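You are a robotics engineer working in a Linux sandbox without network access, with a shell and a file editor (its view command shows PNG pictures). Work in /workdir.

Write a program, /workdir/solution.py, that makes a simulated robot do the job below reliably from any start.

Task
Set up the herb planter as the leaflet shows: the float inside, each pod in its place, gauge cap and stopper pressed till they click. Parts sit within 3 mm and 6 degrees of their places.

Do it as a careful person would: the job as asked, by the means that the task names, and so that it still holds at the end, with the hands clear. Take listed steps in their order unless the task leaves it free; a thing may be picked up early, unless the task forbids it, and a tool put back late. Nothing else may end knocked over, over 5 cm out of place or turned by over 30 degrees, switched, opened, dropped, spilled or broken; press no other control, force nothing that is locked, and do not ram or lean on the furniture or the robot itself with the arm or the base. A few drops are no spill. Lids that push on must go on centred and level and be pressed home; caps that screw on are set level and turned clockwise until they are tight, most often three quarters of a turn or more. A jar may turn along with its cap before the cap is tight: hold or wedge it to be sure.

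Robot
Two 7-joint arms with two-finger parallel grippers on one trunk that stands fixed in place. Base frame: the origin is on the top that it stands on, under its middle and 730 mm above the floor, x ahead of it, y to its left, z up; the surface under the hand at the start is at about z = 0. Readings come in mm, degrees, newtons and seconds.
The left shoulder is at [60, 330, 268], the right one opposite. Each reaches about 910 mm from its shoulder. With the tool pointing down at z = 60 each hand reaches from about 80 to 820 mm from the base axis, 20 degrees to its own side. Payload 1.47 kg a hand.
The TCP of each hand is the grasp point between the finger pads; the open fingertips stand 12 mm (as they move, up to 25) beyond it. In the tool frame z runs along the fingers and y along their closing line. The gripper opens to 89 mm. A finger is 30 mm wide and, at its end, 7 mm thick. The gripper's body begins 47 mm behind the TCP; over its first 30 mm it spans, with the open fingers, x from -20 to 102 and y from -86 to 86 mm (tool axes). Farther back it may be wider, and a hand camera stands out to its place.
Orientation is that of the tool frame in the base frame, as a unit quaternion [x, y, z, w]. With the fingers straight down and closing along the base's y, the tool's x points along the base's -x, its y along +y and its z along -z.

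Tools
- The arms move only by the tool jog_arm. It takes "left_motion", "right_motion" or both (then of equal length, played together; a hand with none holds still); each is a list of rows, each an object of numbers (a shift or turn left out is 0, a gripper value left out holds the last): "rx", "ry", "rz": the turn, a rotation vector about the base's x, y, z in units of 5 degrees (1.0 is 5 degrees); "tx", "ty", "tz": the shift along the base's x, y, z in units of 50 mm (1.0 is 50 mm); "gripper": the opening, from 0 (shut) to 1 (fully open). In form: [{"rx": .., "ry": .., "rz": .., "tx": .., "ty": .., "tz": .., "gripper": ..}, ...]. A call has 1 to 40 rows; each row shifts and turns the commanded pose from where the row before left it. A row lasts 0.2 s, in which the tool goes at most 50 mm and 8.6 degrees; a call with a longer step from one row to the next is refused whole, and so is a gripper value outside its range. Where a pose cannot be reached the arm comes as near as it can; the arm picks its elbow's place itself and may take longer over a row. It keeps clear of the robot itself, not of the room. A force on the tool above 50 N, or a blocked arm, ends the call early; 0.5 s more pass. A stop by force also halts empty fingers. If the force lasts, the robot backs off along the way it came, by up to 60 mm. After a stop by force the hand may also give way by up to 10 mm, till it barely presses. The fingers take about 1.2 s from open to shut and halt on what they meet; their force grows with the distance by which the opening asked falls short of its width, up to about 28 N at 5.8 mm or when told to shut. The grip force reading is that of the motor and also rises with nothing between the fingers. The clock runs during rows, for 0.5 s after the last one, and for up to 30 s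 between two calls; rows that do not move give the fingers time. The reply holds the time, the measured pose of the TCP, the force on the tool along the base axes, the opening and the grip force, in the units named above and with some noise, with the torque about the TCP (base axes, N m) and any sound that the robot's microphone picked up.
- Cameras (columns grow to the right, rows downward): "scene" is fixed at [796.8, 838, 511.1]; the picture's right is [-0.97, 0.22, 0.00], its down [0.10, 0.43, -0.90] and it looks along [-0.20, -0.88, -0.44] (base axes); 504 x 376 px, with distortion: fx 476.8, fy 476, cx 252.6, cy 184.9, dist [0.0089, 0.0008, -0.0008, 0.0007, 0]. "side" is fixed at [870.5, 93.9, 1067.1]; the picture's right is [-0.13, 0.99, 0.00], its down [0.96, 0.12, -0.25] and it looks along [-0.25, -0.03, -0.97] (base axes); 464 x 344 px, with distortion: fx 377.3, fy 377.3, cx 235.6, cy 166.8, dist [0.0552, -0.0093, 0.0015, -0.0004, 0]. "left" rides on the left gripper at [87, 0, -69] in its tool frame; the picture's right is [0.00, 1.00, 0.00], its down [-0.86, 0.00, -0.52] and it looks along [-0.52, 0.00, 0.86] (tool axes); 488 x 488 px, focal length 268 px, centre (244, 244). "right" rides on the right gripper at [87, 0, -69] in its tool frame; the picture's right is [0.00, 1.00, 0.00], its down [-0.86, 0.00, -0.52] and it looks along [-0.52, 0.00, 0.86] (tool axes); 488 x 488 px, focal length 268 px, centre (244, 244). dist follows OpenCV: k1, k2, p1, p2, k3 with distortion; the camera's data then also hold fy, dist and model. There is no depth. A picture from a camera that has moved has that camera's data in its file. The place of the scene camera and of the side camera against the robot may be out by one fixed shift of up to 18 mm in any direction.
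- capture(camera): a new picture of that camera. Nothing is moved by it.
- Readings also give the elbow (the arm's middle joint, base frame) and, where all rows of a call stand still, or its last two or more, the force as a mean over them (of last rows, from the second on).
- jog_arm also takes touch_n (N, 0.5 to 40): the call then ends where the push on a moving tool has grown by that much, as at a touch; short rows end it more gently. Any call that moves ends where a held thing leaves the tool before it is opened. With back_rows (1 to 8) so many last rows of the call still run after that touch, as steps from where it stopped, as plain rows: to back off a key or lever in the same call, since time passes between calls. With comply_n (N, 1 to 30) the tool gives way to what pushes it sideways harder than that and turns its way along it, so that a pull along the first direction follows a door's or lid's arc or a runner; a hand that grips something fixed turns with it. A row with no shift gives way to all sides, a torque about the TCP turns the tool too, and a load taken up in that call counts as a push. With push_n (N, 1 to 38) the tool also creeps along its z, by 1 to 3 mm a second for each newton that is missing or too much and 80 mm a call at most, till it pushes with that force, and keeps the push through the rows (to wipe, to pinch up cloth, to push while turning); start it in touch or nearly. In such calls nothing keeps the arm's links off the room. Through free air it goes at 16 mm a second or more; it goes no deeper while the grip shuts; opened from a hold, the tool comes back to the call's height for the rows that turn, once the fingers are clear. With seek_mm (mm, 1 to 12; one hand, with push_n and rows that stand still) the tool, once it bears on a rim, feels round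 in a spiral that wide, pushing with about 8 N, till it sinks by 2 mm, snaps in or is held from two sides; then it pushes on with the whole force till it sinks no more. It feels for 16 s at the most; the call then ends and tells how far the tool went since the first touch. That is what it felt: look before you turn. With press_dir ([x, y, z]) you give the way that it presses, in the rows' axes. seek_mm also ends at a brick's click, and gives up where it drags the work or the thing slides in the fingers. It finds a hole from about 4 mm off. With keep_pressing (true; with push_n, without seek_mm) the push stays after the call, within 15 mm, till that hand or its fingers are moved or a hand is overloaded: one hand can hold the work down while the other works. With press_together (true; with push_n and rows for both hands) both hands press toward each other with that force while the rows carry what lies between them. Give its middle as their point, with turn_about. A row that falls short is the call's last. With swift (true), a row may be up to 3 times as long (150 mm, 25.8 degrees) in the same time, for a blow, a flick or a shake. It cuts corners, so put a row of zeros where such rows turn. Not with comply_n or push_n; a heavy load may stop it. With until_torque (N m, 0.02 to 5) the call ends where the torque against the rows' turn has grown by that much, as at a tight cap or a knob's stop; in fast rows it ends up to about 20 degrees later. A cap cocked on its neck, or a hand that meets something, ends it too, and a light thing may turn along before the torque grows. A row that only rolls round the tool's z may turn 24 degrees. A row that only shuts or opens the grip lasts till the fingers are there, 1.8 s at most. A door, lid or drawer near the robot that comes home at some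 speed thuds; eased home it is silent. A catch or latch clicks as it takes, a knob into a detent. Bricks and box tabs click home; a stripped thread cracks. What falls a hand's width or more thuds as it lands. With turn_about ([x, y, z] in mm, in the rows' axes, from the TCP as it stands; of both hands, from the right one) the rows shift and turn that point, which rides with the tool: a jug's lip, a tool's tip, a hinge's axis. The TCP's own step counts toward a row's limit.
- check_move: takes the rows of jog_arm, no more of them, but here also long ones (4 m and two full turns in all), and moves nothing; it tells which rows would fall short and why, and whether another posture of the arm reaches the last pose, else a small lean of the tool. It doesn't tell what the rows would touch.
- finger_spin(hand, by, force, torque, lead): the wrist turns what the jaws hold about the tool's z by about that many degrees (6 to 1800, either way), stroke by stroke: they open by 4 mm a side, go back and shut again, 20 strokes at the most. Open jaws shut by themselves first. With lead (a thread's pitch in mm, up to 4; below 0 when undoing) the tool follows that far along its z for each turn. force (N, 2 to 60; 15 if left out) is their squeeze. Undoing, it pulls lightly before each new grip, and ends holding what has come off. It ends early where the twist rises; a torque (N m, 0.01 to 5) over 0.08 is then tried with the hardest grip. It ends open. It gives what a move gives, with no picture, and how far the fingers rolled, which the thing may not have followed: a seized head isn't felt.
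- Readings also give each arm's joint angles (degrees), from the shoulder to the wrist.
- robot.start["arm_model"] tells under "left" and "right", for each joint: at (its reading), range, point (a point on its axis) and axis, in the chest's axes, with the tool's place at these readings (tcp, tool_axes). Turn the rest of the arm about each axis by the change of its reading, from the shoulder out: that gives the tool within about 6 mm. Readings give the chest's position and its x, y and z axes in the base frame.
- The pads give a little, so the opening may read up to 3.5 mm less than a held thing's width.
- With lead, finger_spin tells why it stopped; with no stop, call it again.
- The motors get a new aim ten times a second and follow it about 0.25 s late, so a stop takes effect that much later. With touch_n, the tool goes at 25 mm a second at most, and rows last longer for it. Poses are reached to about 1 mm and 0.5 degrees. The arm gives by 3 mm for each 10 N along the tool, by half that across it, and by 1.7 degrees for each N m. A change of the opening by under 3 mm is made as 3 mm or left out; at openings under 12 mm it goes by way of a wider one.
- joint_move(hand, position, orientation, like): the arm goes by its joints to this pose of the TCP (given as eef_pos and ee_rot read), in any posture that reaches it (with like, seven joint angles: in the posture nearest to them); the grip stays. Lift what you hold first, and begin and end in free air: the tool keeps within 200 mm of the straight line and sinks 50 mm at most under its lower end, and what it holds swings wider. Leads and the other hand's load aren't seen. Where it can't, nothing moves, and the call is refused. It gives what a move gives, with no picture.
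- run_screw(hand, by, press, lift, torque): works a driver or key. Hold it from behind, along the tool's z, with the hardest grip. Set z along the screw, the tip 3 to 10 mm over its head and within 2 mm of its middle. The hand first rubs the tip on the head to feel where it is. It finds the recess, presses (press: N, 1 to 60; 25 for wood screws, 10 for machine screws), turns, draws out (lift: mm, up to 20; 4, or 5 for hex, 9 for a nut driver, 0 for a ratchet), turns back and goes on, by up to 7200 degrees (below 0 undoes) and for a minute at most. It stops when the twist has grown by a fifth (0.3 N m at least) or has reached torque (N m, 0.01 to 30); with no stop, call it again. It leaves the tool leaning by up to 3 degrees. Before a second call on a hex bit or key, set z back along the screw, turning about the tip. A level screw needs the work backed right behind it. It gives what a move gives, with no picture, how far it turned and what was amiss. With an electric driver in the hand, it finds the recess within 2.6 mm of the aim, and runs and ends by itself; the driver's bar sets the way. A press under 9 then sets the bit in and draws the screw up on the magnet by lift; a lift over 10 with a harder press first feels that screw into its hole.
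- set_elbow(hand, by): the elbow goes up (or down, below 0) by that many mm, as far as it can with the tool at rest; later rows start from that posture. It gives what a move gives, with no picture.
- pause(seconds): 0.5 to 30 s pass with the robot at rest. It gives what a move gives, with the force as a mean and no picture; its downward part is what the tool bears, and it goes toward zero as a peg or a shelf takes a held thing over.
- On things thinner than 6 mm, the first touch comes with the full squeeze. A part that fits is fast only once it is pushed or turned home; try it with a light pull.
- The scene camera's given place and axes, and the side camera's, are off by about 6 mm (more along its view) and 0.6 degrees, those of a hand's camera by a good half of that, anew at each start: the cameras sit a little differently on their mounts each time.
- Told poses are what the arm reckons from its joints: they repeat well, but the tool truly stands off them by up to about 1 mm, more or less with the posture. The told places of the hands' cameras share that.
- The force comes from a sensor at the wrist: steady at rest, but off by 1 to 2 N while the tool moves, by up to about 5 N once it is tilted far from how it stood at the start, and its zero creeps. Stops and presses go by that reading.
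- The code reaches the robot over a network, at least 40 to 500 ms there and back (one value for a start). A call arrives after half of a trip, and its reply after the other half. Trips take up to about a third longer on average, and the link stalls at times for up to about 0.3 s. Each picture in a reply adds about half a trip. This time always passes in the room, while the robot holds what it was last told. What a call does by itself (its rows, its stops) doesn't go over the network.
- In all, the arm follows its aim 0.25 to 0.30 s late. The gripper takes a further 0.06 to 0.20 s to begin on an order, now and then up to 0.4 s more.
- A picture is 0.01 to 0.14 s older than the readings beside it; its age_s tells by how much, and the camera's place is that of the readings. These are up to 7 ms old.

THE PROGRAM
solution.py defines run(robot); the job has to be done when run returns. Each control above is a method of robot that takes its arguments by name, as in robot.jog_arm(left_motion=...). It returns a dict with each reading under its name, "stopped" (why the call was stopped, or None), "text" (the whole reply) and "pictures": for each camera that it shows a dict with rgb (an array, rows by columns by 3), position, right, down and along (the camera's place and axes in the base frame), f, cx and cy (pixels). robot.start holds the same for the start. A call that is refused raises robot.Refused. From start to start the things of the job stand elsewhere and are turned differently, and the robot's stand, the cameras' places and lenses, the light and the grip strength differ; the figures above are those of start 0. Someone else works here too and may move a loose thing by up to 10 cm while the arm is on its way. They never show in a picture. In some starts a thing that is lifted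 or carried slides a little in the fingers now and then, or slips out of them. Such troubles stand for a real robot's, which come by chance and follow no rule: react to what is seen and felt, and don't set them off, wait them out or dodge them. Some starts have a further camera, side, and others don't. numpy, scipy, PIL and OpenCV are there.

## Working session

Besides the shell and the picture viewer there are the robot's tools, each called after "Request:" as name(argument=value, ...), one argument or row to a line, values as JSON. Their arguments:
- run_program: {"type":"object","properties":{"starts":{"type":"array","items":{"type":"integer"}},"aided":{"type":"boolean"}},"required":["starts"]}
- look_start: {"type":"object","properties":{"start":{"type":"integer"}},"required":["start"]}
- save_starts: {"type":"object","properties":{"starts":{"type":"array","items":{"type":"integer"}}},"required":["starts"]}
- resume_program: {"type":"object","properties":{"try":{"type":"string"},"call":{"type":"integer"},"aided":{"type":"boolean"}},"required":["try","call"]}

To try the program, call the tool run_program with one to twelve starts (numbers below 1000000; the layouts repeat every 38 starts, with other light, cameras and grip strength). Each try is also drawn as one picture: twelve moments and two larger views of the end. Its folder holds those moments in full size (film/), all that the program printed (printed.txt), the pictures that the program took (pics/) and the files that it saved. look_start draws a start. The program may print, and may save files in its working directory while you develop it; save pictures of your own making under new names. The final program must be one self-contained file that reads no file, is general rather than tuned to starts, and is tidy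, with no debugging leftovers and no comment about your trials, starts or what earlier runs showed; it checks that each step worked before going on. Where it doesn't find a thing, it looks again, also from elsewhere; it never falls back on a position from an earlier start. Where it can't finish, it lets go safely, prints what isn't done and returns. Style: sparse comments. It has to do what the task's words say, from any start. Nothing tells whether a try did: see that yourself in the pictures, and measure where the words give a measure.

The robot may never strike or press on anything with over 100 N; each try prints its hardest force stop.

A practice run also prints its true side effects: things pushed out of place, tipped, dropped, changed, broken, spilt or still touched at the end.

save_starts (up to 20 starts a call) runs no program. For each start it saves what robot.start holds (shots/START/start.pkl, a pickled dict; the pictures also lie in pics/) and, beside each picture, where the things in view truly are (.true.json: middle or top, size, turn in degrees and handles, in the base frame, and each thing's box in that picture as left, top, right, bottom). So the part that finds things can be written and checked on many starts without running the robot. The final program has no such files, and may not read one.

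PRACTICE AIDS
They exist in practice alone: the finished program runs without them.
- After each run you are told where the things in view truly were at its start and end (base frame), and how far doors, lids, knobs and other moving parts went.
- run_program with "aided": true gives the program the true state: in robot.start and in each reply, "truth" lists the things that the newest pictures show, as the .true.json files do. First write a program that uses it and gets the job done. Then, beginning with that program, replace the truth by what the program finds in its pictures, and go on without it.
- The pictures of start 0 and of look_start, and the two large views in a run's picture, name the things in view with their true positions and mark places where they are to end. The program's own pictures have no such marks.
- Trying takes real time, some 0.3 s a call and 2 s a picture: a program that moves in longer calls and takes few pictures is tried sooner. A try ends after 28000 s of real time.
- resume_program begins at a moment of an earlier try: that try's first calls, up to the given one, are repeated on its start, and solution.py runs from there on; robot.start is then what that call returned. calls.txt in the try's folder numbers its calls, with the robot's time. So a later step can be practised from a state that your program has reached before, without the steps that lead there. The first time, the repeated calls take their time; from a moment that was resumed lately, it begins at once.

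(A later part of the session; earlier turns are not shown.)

View /workdir/tmp/a.png

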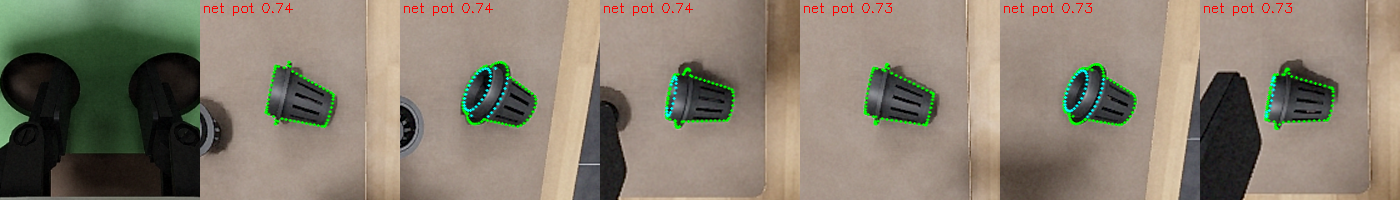

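```bash
cd /workdir && cat build.sh && wc -l src/*.py && cat src/a_shapes.py src/b_vision.py
```

```text
#!/bin/sh
# ./build.sh [dev [DROP_P SEED]]
cd /workdir; cat src/[a-z]_*.py > solution.py
[ -n "$1" ] && cat dev/wrap.py >> solution.py
[ -n "$2" ] && { echo "DROP_P, SEED = $2, $3" >> solution.py; cat dev/drop.py >> solution.py; }
wc -l solution.py
  310 src/a_shapes.py
  297 src/b_vision.py
  179 src/c_arms.py
  286 src/d_scene.py
  274 src/e_plan.py
  370 src/f_job.py
 1716 total
"""Sets up the herb planter: float, deck, gauge cap, stopper, net pots, pods and domes.

The hand cameras find every part by fitting its outline. Lengths are in mm, angles in degrees.
"""
import contextlib
import functools
import itertools
from collections import Counter, namedtuple

import cv2
import numpy as np
from scipy.spatial.transform import Rotation

EX, EY, EZ = np.eye(3)
ALL = np.eye(3)


# ---------------------------------------------------------------- geometry

def unit(v):
    return v / np.maximum(np.linalg.norm(v, axis=-1, keepdims=True), 1e-9)


def turn(rotvec):
    return Rotation.from_rotvec(rotvec, degrees=True).as_matrix()


def turn_of(R):
    return Rotation.from_matrix(R).as_rotvec(degrees=True)


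def angle(a, b):
    return np.degrees(np.arccos(np.clip(np.dot(unit(a), unit(b)), -1, 1)))


def swing(a, b):
    """The shortest turn that takes direction a to direction b."""
    axis = np.cross(a, b)
    if np.linalg.norm(axis) < 1e-6:
        axis = np.cross(a, EX if abs(a[0]) < 0.9 else EY)
    return turn(unit(axis) * angle(a, b))


def ramp(x, zero, one):
    return np.clip((x - zero) / (one - zero), 0, 1)


def grid(*axes):
    return np.stack(np.meshgrid(*axes, indexing='ij'), -1).astype(float)


class Pose:
    def __init__(self, p=(0, 0, 0), R=ALL):
        self.p, self.R = np.array(p, float), np.array(R, float)

    def __matmul__(self, other):
        return Pose(self.apply(other.p), self.R @ other.R)

    @property
    def inverse(self):
        return Pose(-self.p @ self.R, self.R.T)

    @property
    def axis(self):
        return self.R[:, 2]

    def apply(self, X):
        return np.asarray(X, float) @ self.R.T + self.p

    def local(self, X):
        return (np.asarray(X, float) - self.p) @ self.R

    def shifted(self, d):
        return Pose(self.p + d, self.R)

    def turned(self, R, about):
        return Pose(R @ (self.p - about) + about, R @ self.R)


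def flat(x, y, z, yaw=0):
    return Pose((x, y, z), turn(EZ * yaw))


def ray_span(origin, rays, low, high):
    """Where rays enter and leave a box, in multiples of their length."""
    inverse = 1 / np.where(abs(rays) < 1e-9, 1e-9, rays)
    a, b = (low - origin) * inverse, (high - origin) * inverse
    return np.minimum(a, b).max(-1), np.maximum(a, b).min(-1)


class Sweep:
    """A profile of (radius, height, colour of the face that ends there), led round a point or a rectangle."""

    def __init__(self, *profile, at=(0, 0), half=(0, 0), solid=True):
        self.corners = np.array([c[:2] for c in profile], float)
        self.colours = [c[2] if len(c) > 2 else None for c in profile[1:]]
        self.along = unit(np.diff(self.corners, axis=0))
        self.normals = self.along[:, ::-1] * [1, -1]
        self.at, self.half, self.solid = np.array(at, float), np.array(half, float), solid
        reach = self.half + self.corners[:, 0].max()
        self.low = np.r_[self.at - reach, self.corners[:, 1].min()]
        self.high = np.r_[self.at + reach, self.corners[:, 1].max()]
        if solid:
            section = self.corners.copy()
            section[section[:, 0] == 0, 0] = -200
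            self.start = np.array([-self.half.min(), self.low[2] - 10])
            self.end = self.corners.max(0) + 10
            cells = grid(*[np.arange(a, b + 1) for a, b in zip(self.start, self.end)])
            self.table = -np.array([[cv2.pointPolygonTest(section.astype('f4'), tuple(c), True) for c in row]
                                    for row in cells], 'f4')

    def distance(self, X):
        d = abs(X[..., :2] - self.at) - self.half
        radius = np.linalg.norm(np.maximum(d, 0), axis=-1) + np.minimum(d.max(-1), 0)
        place = np.stack([radius, X[..., 2]], -1)
        inside = np.clip(place, self.start, self.end - 1)
        return sample(self.table, (inside - self.start)[..., ::-1]) + np.linalg.norm(place - inside, axis=-1)

    def loop(self, radius, step):
        """Points of the path that the profile is led round, and the outward direction at each."""
        n = 4 * int(np.clip(radius * 1.6 / step, 2, 24))
        a = (np.arange(n) + 0.5) * 2 * np.pi / n
        out = np.c_[np.cos(a), np.sin(a)]
        base, outs = [np.sign(out) * self.half], [out]
        for k, sign in itertools.product((0, 1), (1, -1)):
            run = np.arange(step - self.half[1 - k], self.half[1 - k], 2 * step)
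            outs.append(np.tile(np.eye(2)[k] * sign, (len(run), 1)))
            base.append(outs[-1] * self.half + np.outer(run, np.eye(2)[1 - k]))
        return np.pad(np.vstack(base) + self.at, ((0, 0), (0, 1))), np.pad(np.vstack(outs), ((0, 0), (0, 1)))

    def surface(self, step):
        points = [grid(*[np.arange(-h, h + 1, 2 * step) for h in self.half], [self.corners[-1, 1]]).reshape(-1, 3)
                  [:None if self.half.any() else 0] + np.r_[self.at, 0]]
        for a, b in zip(self.corners, self.corners[1:]):
            for r, z in np.linspace(a, b, int(np.linalg.norm(b - a) / step) + 1, endpoint=False):
                base, out = self.loop(r, step / 2 if self.half.any() else step)
                points.append(base + out * r + EZ * z)
        return np.vstack(points)

    def runs(self, eye, step):
        """Yields edges as (points, tangents, outward directions, inner colour, outer colour) as seen from eye."""
        for k in range(1, len(self.corners) - 1):
            (r, z), before, after = self.corners[k], self.colours[k - 1], self.colours[k]
            base, out = self.loop(r, step)
            X, T = base + out * r + EZ * z, np.cross(EZ, out)
            na, nb, across = (out * v[0] + EZ * v[1] for v in (self.normals[k - 1], self.normals[k],
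                                                              self.along[k - 1] + self.along[k]))
            a, b = ((n * (eye - X)).sum(1) > 0 for n in (na, nb))
            if self.along[k] @ self.normals[k - 1] < 0:
                for seen, colour in ((a & ~b, before), (b & ~a, after)):
                    yield X[seen], T[seen], (na + nb)[seen], colour, None
            if before == 'glass' != after:
                before, after, across = after, before, -across
            if before != after or self.along[k] @ self.along[k - 1] < 0.1:
                yield X[a & b], T[a & b], across[a & b], before, after
        if self.half.any():
            return
        offset = eye - np.r_[self.at, 0]
        for k, ((r, z), (nr, nz)) in enumerate(zip(self.corners, self.normals)):
            cosine = (nr * r + nz * (z - offset[2])) / (nr * np.hypot(*offset[:2]) + 1e-9)
            if nr < 0.05 or abs(cosine) >= 1:
                continue
            n = max(1, int(np.linalg.norm(self.corners[k + 1] - (r, z)) / step))
            rz = (r, z) + np.outer((np.arange(n) + 0.5) / n, self.corners[k + 1] - (r, z))
            for a in np.arctan2(offset[1], offset[0]) + np.array([1, -1]) * np.arccos(cosine):
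                out = np.array([np.cos(a), np.sin(a), 0])
                T, O = (np.tile(out * v[0] + EZ * v[1], (n, 1)) for v in (self.along[k], (nr, nz)))
                yield np.r_[self.at, 0] + rz[:, :1] * out + rz[:, 1:] * EZ, T, O, self.colours[k], None


def sample(image, uv, how=cv2.INTER_LINEAR):
    """The image's values at (column, row) places of any array shape."""
    places = uv.reshape(-1, 2).astype('f4')
    n = len(places)
    places = np.concatenate([places, np.zeros((256 - n % 256, 2), 'f4')]).reshape(-1, 256, 2)
    values = cv2.remap(image, places, None, how, borderMode=cv2.BORDER_REPLICATE)
    return values.reshape(-1, *image.shape[2:])[:n].reshape(uv.shape[:-1] + image.shape[2:])


class Shape:
    def __init__(self, name, *sweeps):
        self.name, self.sweeps = name, sweeps
        self.solids, self.holes = [s for s in sweeps if s.solid], [s for s in sweeps if not s.solid]
        self.low = np.min([s.low for s in self.solids], 0)
        self.high = np.max([s.high for s in self.solids], 0)
        self.middle = (self.low + self.high) / 2
        self.size = np.linalg.norm(self.high - self.middle)
        self.clear = any('glass' in s.colours for s in sweeps)
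        self.cloud = np.vstack([s.surface(6) for s in self.solids])

    def distance(self, X):
        within = [s.corners[:, 0].min() - np.linalg.norm(X[..., :2] - s.at, axis=-1) for s in self.holes]
        return np.max([np.min([s.distance(X) for s in self.solids], 0)] + within, 0)

    def blocks(self, origin, rays, near, far):
        """Which rays pass through the shape between these multiples of their length."""
        enter, leave = ray_span(origin, rays, self.low, self.high)
        enter, leave = np.maximum(enter, near), np.minimum(leave, far)
        hit = enter < leave
        if hit.any():
            t = enter[hit, None] + (leave - enter)[hit, None] * np.linspace(0.02, 0.98, 28)
            hit[hit] = self.distance(origin + rays[hit, None] * t[..., None]).min(1) < -0.35
        return hit

    def edges(self, eye, step):
        """The edges seen from eye: points, tangents, outward directions, colours, and which are mere creases."""
        runs = [run for sweep in self.sweeps for run in sweep.runs(eye, step) if run[3]]
        X, T, O = (np.vstack([run[k] for run in runs]) for k in range(3))
        inner, outer = (np.concatenate([[run[k] or ''] * len(run[0]) for run in runs]) for k in (3, 4))
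        before_itself = self.blocks(eye, X - eye + unit(O) * step / 2, 1.01, 3) & (outer == '') & (inner != 'red')
        seen = ~self.blocks(eye, X - eye, 0, 0.99)
        return [values[seen] for values in (X, T, O, inner, before_itself | (inner == outer))]


class Part(Shape):
    """Something to be set in.

    mark: the colour, height and radius of the patch that it is found by.
    tilts: the angles at which it can rest.
    hold: for setting it in, the fingertips' height on it, its width there and the hand's greatest lean.
    pinch: for turning it over, the height at which it is taken and its width there.
    """

    def __init__(self, name, *sweeps, hold, tilts=(0,), mark=None, pinch=None):
        super().__init__(name, *sweeps)
        self.mark, self.tilts, self.hold, self.pinch = mark, tilts, hold, pinch


class Thing:
    def __init__(self, shape, pose, quality=0.0):
        self.shape, self.pose, self.quality = shape, pose, quality

    @property
    def middle(self):
        return self.pose.apply(self.shape.middle)

    @property
    def tilt(self):
        return angle(self.pose.axis, EZ)

    @property
    def cloud(self):
        return self.pose.apply(self.shape.cloud)

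    def at(self, pose):
        return Thing(self.shape, pose)

    def distance(self, X):
        return self.shape.distance(self.pose.local(X))


# ---------------------------------------------------------------- the kit

GAUGE_AT, FILLER_AT, WELLS_AT, RACK_AT = (-108, 22), (-108, -20), ((-52, 0), (18, 0), (88, 0)), (295, 105)
MAT_TOP, RACK_TOP, TANK_FLOOR, TANK_TOP, DECK_TOP = 8, 24, 5, 60, 12


def hole(at, radius, top=DECK_TOP, colour='green'):
    return Sweep((radius + 3, top), (radius, top, colour), (radius, top - 0.3, colour), (radius + 3, top - 0.3),
                 at=at, solid=False)


def pod(name, colour):
    return Part(name, Sweep((0, 0), (10.5, 0, 'black'), (11.8, 2, 'black'), (16, 39.7, 'black'), (16.4, 39.8, 'black'),
                            (16.5, 63.3, colour), (0, 63.3, colour)),
                Sweep((0, 63), (1.5, 63), (1.5, 72), (12, 74), (12, 78), (0, 78)),
                mark=(colour, 52, 15), tilts=(0, 84), hold=(54, 33, 12), pinch=(51, 33))


MAT = Shape('mat', Sweep((0, 0), (15, 0), (15, MAT_TOP, 'mat'), (0, MAT_TOP, 'mat'), half=(405, 150)))
RACK = Shape('rack', Sweep((0, 0), (1, 0), (1, RACK_TOP, 'wood'), (0, RACK_TOP, 'wood'), at=RACK_AT, half=(89, 24)),
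             *[hole(np.add(RACK_AT, (u, 0)), 14, RACK_TOP, 'wood') for u in (-60, 0, 60)])
LEAFLET = Shape('leaflet', Sweep((0, -4), (1, -4), (1, 0), (0, 0, 'white'), at=(0, 148), half=(209, 147)))
TANK = Shape('tank', Sweep((0, 0), (6, 0), (7.9, 3.3), (7.9, TANK_TOP, 'pale'), (4.2, TANK_TOP, 'pale'),
                           (4.2, TANK_FLOOR), (0, TANK_FLOOR), half=(127, 42)))
RING = Shape('ring', Sweep((16.3, 5), (16.3, 15), (13.5, 14, 'white'), (13.5, 5, 'white'), at=GAUGE_AT))
DECK = Part('deck', Sweep((0, 8), (1, 8), (1, 0), (3.2, 0), (3.2, 8), (8.15, 11.6), (8.2, DECK_TOP, 'green'),
                          (0, DECK_TOP, 'green'), half=(127, 42)),
            Sweep((9, DECK_TOP), (9, 19.5), (5.4, 20, 'green'), (5.4, DECK_TOP, 'black'), at=GAUGE_AT),
            hole(FILLER_AT, 11.5), *[hole(at, 21.4) for at in WELLS_AT], hold=(2.5, 39, 8))
FLOAT = Part('float', Sweep((0, 0), (10.5, 0, 'cream'), (11.9, 1.6, 'cream'), (12, 28.3, 'cream'), (10, 30.3, 'cream'),
                            (2.7, 30.4, 'cream'), (2.85, 77, 'red'), (1.9, 79.4, 'red'), (0, 80, 'red')),
             mark=('cream', 16, 12), tilts=(0, 90), hold=(60, 6, 25), pinch=(22, 24))
CAP = Part('gauge cap', Sweep((0, 0), (13.1, 0.3, 'glass'), (13, 30.4, 'glass'), (13, 32, 'red'), (11.3, 33.8, 'red'),
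                              (0, 34, 'red')),
           mark=('red', 32, 8), tilts=(0, 90, 180), hold=(14, 26, 25), pinch=(22, 26))
STOPPER = Part('stopper', Sweep((0, 0), (10, 0, 'blue'), (11.3, 1.3, 'blue'), (11.3, 5.5, 'blue'), (14.7, 5.5, 'blue'),
                                (14.7, 19.3, 'blue'), (13.2, 21, 'blue'), (0, 21, 'blue')),
               mark=('blue', 13, 13), tilts=(0, 90, 180), hold=(8.5, 30, 16), pinch=(11, 30))
POT = Part('net pot', Sweep((0, 0), (15.3, 0, 'black'), (21.2, 42, 'black'), (27.1, 44.5, 'black'), (27, 44.9, 'black'),
                            (21.5, 45.5, 'black'), (20.4, 55, 'black'), (18.2, 55, 'black'), (13.5, 4), (0, 4)),
           mark=('black', 38, 21), tilts=(0, 75, 180), hold=(47, 42, 8), pinch=(44, 54))
DOME = Part('dome', Sweep((23, 0), (25.5, 0, 'glass'), (25.1, 4, 'glass'), (25.4, 36, 'glass'), (22.7, 43, 'glass'),
                          (18, 46.8, 'glass'), (9.4, 50.2, 'glass'), (0, 51, 'glass')),
            mark=('glass', 26, 22), tilts=(0, 90, 180), hold=(14, 50, 25), pinch=(24, 50))
PODS = [pod('basil pod', 'purple'), pod('mint pod', 'yellow'), pod('thyme pod', 'orange')]
TOPS = {MAT: MAT_TOP, RACK: RACK_TOP, TANK: TANK_FLOOR, DECK: DECK_TOP}

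# Where a part sits on the tank; how far above that it begins to pass what it fits into or over; and
# how far above that it is caught, so that it can be let go.
Step = namedtuple('Step', 'part at height entry caught')
DECK_STEP = 1


def assembly(pods):
    return [Step(FLOAT, GAUGE_AT, TANK_FLOOR, 10, 6), Step(DECK, (0, 0), 52, 26, 4.5),
< truncated lines 321-350 >
...-- pictures

HUES = {'green': (-130, 22, 0.22), 'yellow': (-85, 14, 0.45), 'orange': (-46, 12, 0.55), 'red': (-5, 16, 0.45),
        'purple': (52, 25, 0.25), 'blue': (150, 25, 0.18)}
MAT_CHROMA = np.array([0.155, -0.16])
SLOPE_UNITS = 64
FLAT = (8, 8, 0.01, 0.001, 0.001, 8)
FAIR, FIRM, SURE = 0.27, 0.45, 0.6


class Camera:
    """A hand camera's deviation from its told place, and its colour cast."""

    def __init__(self):
        self.mount, self.cast = Pose(), np.array([0.025, -0.04])


class Picture:
    def __init__(self, data, camera, tool, width):
        self.camera, self.tool, self.width = camera, tool, width
        axes = np.array([data['right'], data['down'], data['along']]).T
        self.told = Pose(data['position'], Rotation.from_matrix(axes).as_matrix())
        self.f, self.centre = data['f'], np.array([data['cx'], data['cy']]) - 0.5
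        rgb = np.asarray(data['rgb'], 'f4')
        self.size = np.array(rgb.shape[1::-1])
        smooth = cv2.GaussianBlur(rgb, (0, 0), 0.7)
        self.slopes = [cv2.Sobel(smooth, cv2.CV_32F, k, 1 - k, scale=SLOPE_UNITS / 8).astype('i2') for k in (1, 0)]
        self.level = cv2.GaussianBlur(rgb.mean(2), (0, 0), 4).astype('u1')
        log = np.log(cv2.GaussianBlur(rgb, (0, 0), 1.0) + 4)
        self.chroma, self.light = (log[..., ::2] - log[..., 1:2]).astype('f2'), log.mean(2).astype('f2')
        self.maps = {}

    @property
    def pose(self):
        return self.told @ self.camera.mount

    def project(self, X):
        Y = self.pose.local(X)
        return self.centre + self.f * Y[..., :2] / np.maximum(Y[..., 2:], 1)

    def hand_depth(self):
        """At half the resolution, how far along its view the camera sees its own hand."""
        if self.maps.get('mount') is not self.camera.mount:
            lens = self.tool.inverse @ self.pose
            uv = grid(np.arange(self.size[1] // 2, self.size[1], 2), np.arange(0, self.size[0], 2))[..., ::-1]
            rays = np.dstack([(uv - self.centre) / self.f, np.ones(uv.shape[:2])]) @ lens.R.T
            depth = np.full(self.size[::-1] // 2, 1e6, 'f4')
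            lower = depth[len(depth) - len(rays):]
            for low, high in gripper_boxes(self.width)[:11] + [[-1, -0.3, -1], [1, 0.3, 1]]:
                enter, leave = ray_span(lens.p, rays, low, high)
                lower[:] = np.where((enter < leave) & (leave > 0), np.minimum(lower, enter), lower)
            depth[int(0.88 * len(depth)):] = 0
            self.maps.update(mount=self.camera.mount, hand=depth)
        return self.maps['hand']

    def shows(self, X, others=()):
        """Which points lie in the frame and are hidden neither by the hand nor by the other things."""
        uv, eye = self.project(X), self.pose.p
        seen = ((uv > 4) & (uv < self.size - 5)).all(-1)
        rays = X[seen] - eye
        free = rays @ self.pose.axis < sample(self.hand_depth(), uv[seen] / 2, cv2.INTER_NEAREST)
        for other in others:
            if not other.shape.clear:
                free &= ~other.shape.blocks(other.pose.local(eye), rays @ other.pose.R, 0, 0.99)
        seen[seen] = free
        return seen

    def likeness(self, colour, uv):
        """From 0 to 1, how well the picture matches a colour at these places."""
        if colour not in self.maps:
            a, b = (self.chroma - self.camera.cast.astype('f4')).transpose(2, 0, 1)
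            hue, strength, light = np.degrees(np.arctan2(b, a)), np.hypot(a, b), self.light.astype('f4')
            brown = (a * MAT_CHROMA[0] + b * MAT_CHROMA[1]) / (MAT_CHROMA @ MAT_CHROMA)
            if colour in HUES:
                middle, spread, least = HUES[colour]
                off = abs((hue - middle + 180) % 360 - 180)
                like = ramp(off, 1.6 * spread, 0.7 * spread) * ramp(strength, 0.7 * least, 1.25 * least)
            elif colour == 'black':
                like = ramp(light + 0.5 * np.clip(brown, 0, 1), 5.0, 3.3) * ramp(strength, 0.7, 0.4)
            elif colour == 'white':
                like = ramp(strength, 0.16, 0.07) * ramp(light, 4.0, 4.8)
            elif colour == 'pale':
                like = ramp(strength, 0.32, 0.05) * ramp(light, 3.8, 5.2)
            elif colour == 'glass':
                like = ramp(brown, 1.0, 0.45) * ramp(strength, 0.35, 0.25) * ramp(light, 3.3, 3.9)
            elif colour == 'cream':
                like = ramp(np.hypot(a - 0.03, (b + 0.15) / 2), 0.13, 0.05) * ramp(light, 3.6, 4.4)
            elif colour == 'mat':
                like = ramp(np.hypot(a - MAT_CHROMA[0], b - MAT_CHROMA[1]), 0.10, 0.05)
            else:
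                like = ramp(abs(hue + 58), 22, 12) * ramp(strength, 0.24, 0.30)
            self.maps[colour] = (like * 255).astype('u1')
        return sample(self.maps[colour], uv) / 255


def colour_at(pictures, colour, X, others=()):
    """The mean likeness to a colour at points in space, over the pictures that show them."""
    total, count = np.zeros(X.shape[:-1]), np.zeros(X.shape[:-1])
    for picture in pictures:
        seen = picture.shows(X, others)
        total[seen] += picture.likeness(colour, picture.project(X[seen]))
        count += seen
    return total / np.maximum(count, 1), count


class Outline:
    """The edges of a thing that a picture should show."""

    def __init__(self, thing, picture, others=(), spacing=3.0):
        self.picture, shape, pose = picture, thing.shape, thing.pose
        eye = pose.local(picture.pose.p)
        step = spacing * np.linalg.norm(eye - shape.middle) / picture.f
        X, T, O, inner, crease = shape.edges(eye, step)
        keep = picture.shows(pose.apply(X), others)
        self.X, self.inner, self.crease = pose.apply(X[keep]), inner[keep], crease[keep]
        self.uv = picture.project(self.X)
        tangent, outward = (picture.project(self.X + V[keep] @ pose.R.T * 0.1) - self.uv for V in (T, O))
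        self.normal = unit(tangent[:, ::-1] * [1, -1])
        self.normal *= np.where((self.normal * outward).sum(1) < 0, -1, 1)[:, None]
        self.faint = np.where(np.isin(self.inner, ('glass', 'yellow', '')), 0.018, 0.04)[:, None]

    def evidence(self, uv, how=cv2.INTER_LINEAR):
        """For places (edge point, trial): the contrast across the edge, and how much it looks like this edge."""
        picture, normal = self.picture, self.normal[:, None]
        gx, gy = (sample(slope, uv, how) / np.float32(SLOPE_UNITS) for slope in picture.slopes)
        across = ((gx * normal[..., :1] + gy * normal[..., 1:]) ** 2).mean(-1)
        aligned = across / ((gx ** 2 + gy ** 2).mean(-1) + 1e-6)
        relative = across / (sample(picture.level, uv) + 20.0) ** 2
        like = np.where(self.crease[:, None], 0.35, np.ones(across.shape))
        for colour in set(self.inner) - {''}:
            own = (self.inner == colour) & ~self.crease
            inside, outside = (picture.likeness(colour, uv[own] + normal[own] * s) for s in (-2.2, 2.2))
            like[own] = np.clip(0.1 + 0.3 * inside + 1.8 * (inside - outside), 0.08, 1)
        return np.sqrt(across), relative / (relative + self.faint ** 2) * aligned ** 2 * like

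    def peaks(self, reach):
        """Offsets along the normals at which the picture has edges, and the weight of each."""
        steps = np.arange(-reach - 1, reach + 1.1, 0.5)
        contrast, weight = self.evidence(self.uv[:, None] + self.normal[:, None] * steps[:, None], cv2.INTER_CUBIC)
        before, here, after = contrast[:, :-2], contrast[:, 1:-1], contrast[:, 2:]
        strongest = cv2.dilate(contrast, np.ones((1, 13), 'u1'))[:, 1:-1] if len(contrast) else here
        top = (here > before) & (here >= after)
        fine = np.clip(0.25 * (after - before) / np.maximum(2 * here - before - after, 1e-6), -0.3, 0.3)
        return steps[1:-1] + fine, weight[:, 1:-1] * top * np.minimum(1, 1.6 * here / (strongest + 1e-6)) ** 2

    def motion(self, about):
        """How each edge point moves along its normal, in pixels, with a shift and a turn about a point."""
        camera = self.picture.pose
        Y = camera.local(self.X)
        g = np.c_[self.normal, -(self.normal * Y[:, :2]).sum(1) / Y[:, 2]] * self.picture.f / Y[:, 2:] @ camera.R.T
        return np.c_[g, np.cross(self.X - about, g) * np.pi / 180]


class Sketch:
    """The clearest edges that one picture shows on a thing, kept as points on it; it can be fitted like a shape."""

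    def __init__(self, thing, picture):
        shape, lens = thing.shape, thing.pose.inverse @ picture.pose
        ridges = cv2.Canny(*picture.slopes, 1.5 * SLOPE_UNITS, 3 * SLOPE_UNITS, L2gradient=True)
        uv = np.argwhere(ridges)[::2, ::-1].astype(float)
        rays = np.c_[(uv - picture.centre) / picture.f, np.ones(len(uv))] @ lens.R.T
        enter, leave = ray_span(lens.p, rays, shape.low - 2, shape.high + 2)
        uv, rays, enter, leave = (values[enter < leave] for values in (uv, rays, enter, leave))
        depths = np.linspace(enter, leave, 60, axis=1)
        gaps = np.maximum(shape.distance(lens.p + rays[:, None] * depths[..., None]), 0)
        X = lens.p + rays * depths[range(len(uv)), gaps.argmin(1), None]
        _, strengths, directions = np.linalg.svd(np.stack([sample(slope, uv) for slope in picture.slopes], 2))
        normal = directions[:, 0]
        O, T = (np.pad(v, ((0, 0), (0, 1))) @ lens.R.T for v in (normal, normal[:, ::-1] * [1, -1]))
        clearness = (strengths[:, 0] - strengths[:, 1]) / SLOPE_UNITS / (sample(picture.level, uv) + 20.0)
        clearness *= (gaps.min(1) < 1.5) & np.all([picture.shows(thing.pose.apply(X + O * s)) for s in (-1, 1)], 0)
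        keep = np.argsort(-clearness)[:min(400, (clearness > 0.04).sum())]
        self.middle, self.points, self.directions = shape.middle, X[keep], (T[keep], O[keep])

    def edges(self, eye, step):
        return self.points, *self.directions, np.full(len(self.points), ''), np.zeros(len(self.points), bool)


def solve(J, offsets, weights, prior, so_far, spreads):
    """The robust step that brings edge points onto picture edges, and how well each point then matches."""
    step = np.zeros(J.shape[1])
    for spread in spreads:
        miss = offsets - (J @ step)[:, None]
        w = weights * np.exp(-0.5 * (miss / spread) ** 2)
        total = w.sum(1)
        pull = (w * miss).sum(1) / (total + 1e-9)
        trust = total / (total + 0.25) / (4 * spread ** 2)
        step += np.linalg.solve((J.T * trust) @ J + np.diag(prior ** -2.0),
                                J.T @ (trust * pull) - (so_far + step) / prior ** 2)
    miss = offsets - (J @ step)[:, None]
    return step, np.minimum(1, (weights * np.exp(-0.5 * (miss / 1.2) ** 2)).sum(1))


def moved(thing, step, frame):
    return thing.pose.turned(turn(frame @ step[3:]), thing.middle).shifted(frame @ step[:3])


def fit(thing, pictures, prior, others=(), frame=ALL, reaches=(5, 3, 2)):
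    """Refines a pose; prior gives its spread along and about the frame's axes."""
    thing, prior, total = thing.at(thing.pose), np.maximum(prior, 1e-3), np.zeros(6)
    for reach in reaches:
        outlines = [o for o in (Outline(thing, picture, others) for picture in pictures) if len(o.X) > 8]
        if not outlines:
            return thing
        J = np.vstack([o.motion(thing.middle) for o in outlines]) @ np.kron(np.eye(2), frame)
        offsets, weights = (np.vstack(part) for part in zip(*[o.peaks(reach + 1) for o in outlines]))
        step, match = solve(J, offsets, weights, prior, total, np.geomspace(reach * 0.5, reach * 0.33, 5))
        thing.pose, total = moved(thing, step, frame), total + step
    crease = np.concatenate([o.crease for o in outlines])
    thing.quality = match[~crease].sum() / ((~crease).sum() + 8)
    return thing


def slide(thing, pictures, shifts, others=(), creases=False):
    """The thing moved by whichever of the shifts lays its outline best on the pictures."""
    score, count = np.zeros(len(shifts)), 8
    for picture in pictures:
        outline = Outline(thing, picture, others, spacing=5.0)
        if len(outline.X) > 4:
            used = ~outline.crease | creases
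            score += outline.evidence(picture.project(outline.X[:, None] + shifts))[1][used].sum(0)
            count += used.sum()
    return Thing(thing.shape, thing.pose.shifted(shifts[np.argmax(score)]), score.max() / count)


def disc(radius, step, frame=ALL):
    side = np.arange(-(radius // step), radius // step + 1) * step
    shifts = grid(side, side, [0]).reshape(-1, 3)
    return shifts[np.linalg.norm(shifts, axis=1) <= radius + 1e-6] @ frame.T


def follow(thing, picture):
    """Where the sketch of a held thing has slid to; the stranger a move, the clearer it has to be."""
    tool = picture.tool
    frame = swing(tool.axis, tool.R @ (-tool.R[2] * (1, 0, 1))) @ tool.R

    def placed(start, prior, doubt):
        found = fit(start, [picture], prior, frame=frame, reaches=(2.5, 1.5))
        return found.quality * picture.shows(found.pose.apply(thing.shape.points)).mean() / doubt, found

    sunk = slide(thing, [picture], np.outer(np.arange(-1, 18, 0.5), frame[:, 2]))
    options = [placed(thing, (0.1, 0.5, 0.1, 0.1, 0.1, 0.1), 1), placed(sunk, (0.3, 0.5, 2, 0.1, 0.3, 0.1), 1.05)]
    if max(worth for worth, _ in options) < SURE:
        shifts = disc(15, 1.5, frame[:, [0, 2, 1]])
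        pitched = [thing.at(thing.pose.turned(turn(frame[:, 1] * pitch), tool.apply(EZ * 15)))
                   for pitch in range(-30, 31, 6)]
        rough = sorted((slide(guess, [picture], shifts) for guess in pitched), key=lambda t: -t.quality)
        options += [placed(start, (2, 0.5, 3, 0.1, 4, 0.1), 1.45) for start in (sunk, *rough[:3])]
    return max(options, key=lambda option: option[0])[1]


def calibrate(camera, pictures, things, others):
    """Finds how the camera sits on its mount, together with the places of things that stand flat."""
    prior = np.r_[[4.0] * 3, [0.5] * 3, np.tile(FLAT, len(things))]
    total = np.zeros(len(prior))
    for reach in (7, 4, 3, 2):
        rows, offsets, weights = [], [], []
        for (k, thing), picture in itertools.product(enumerate(things), pictures):
            outline = Outline(thing, picture, [o for o in others if o is not thing])
            if len(outline.X) > 8:
                J = np.zeros((len(outline.X), len(prior)))
                J[:, :6] = -outline.motion(picture.pose.p) @ np.kron(np.eye(2), picture.pose.R)
                J[:, 6 + 6 * k:12 + 6 * k] = outline.motion(thing.middle)
                for gathered, part in zip((rows, offsets, weights), (J, *outline.peaks(reach + 1))):
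                    gathered.append(part)
        step, match = solve(np.vstack(rows), np.vstack(offsets), np.vstack(weights), prior, total,
                            np.geomspace(reach * 0.5, reach * 0.33, 6))
        total += step
        camera.mount = camera.mount @ Pose(step[:3], turn(step[3:6]))
        for k, thing in enumerate(things):
            thing.pose = moved(thing, step[6 + 6 * k:12 + 6 * k], ALL)
    return match.mean()
```

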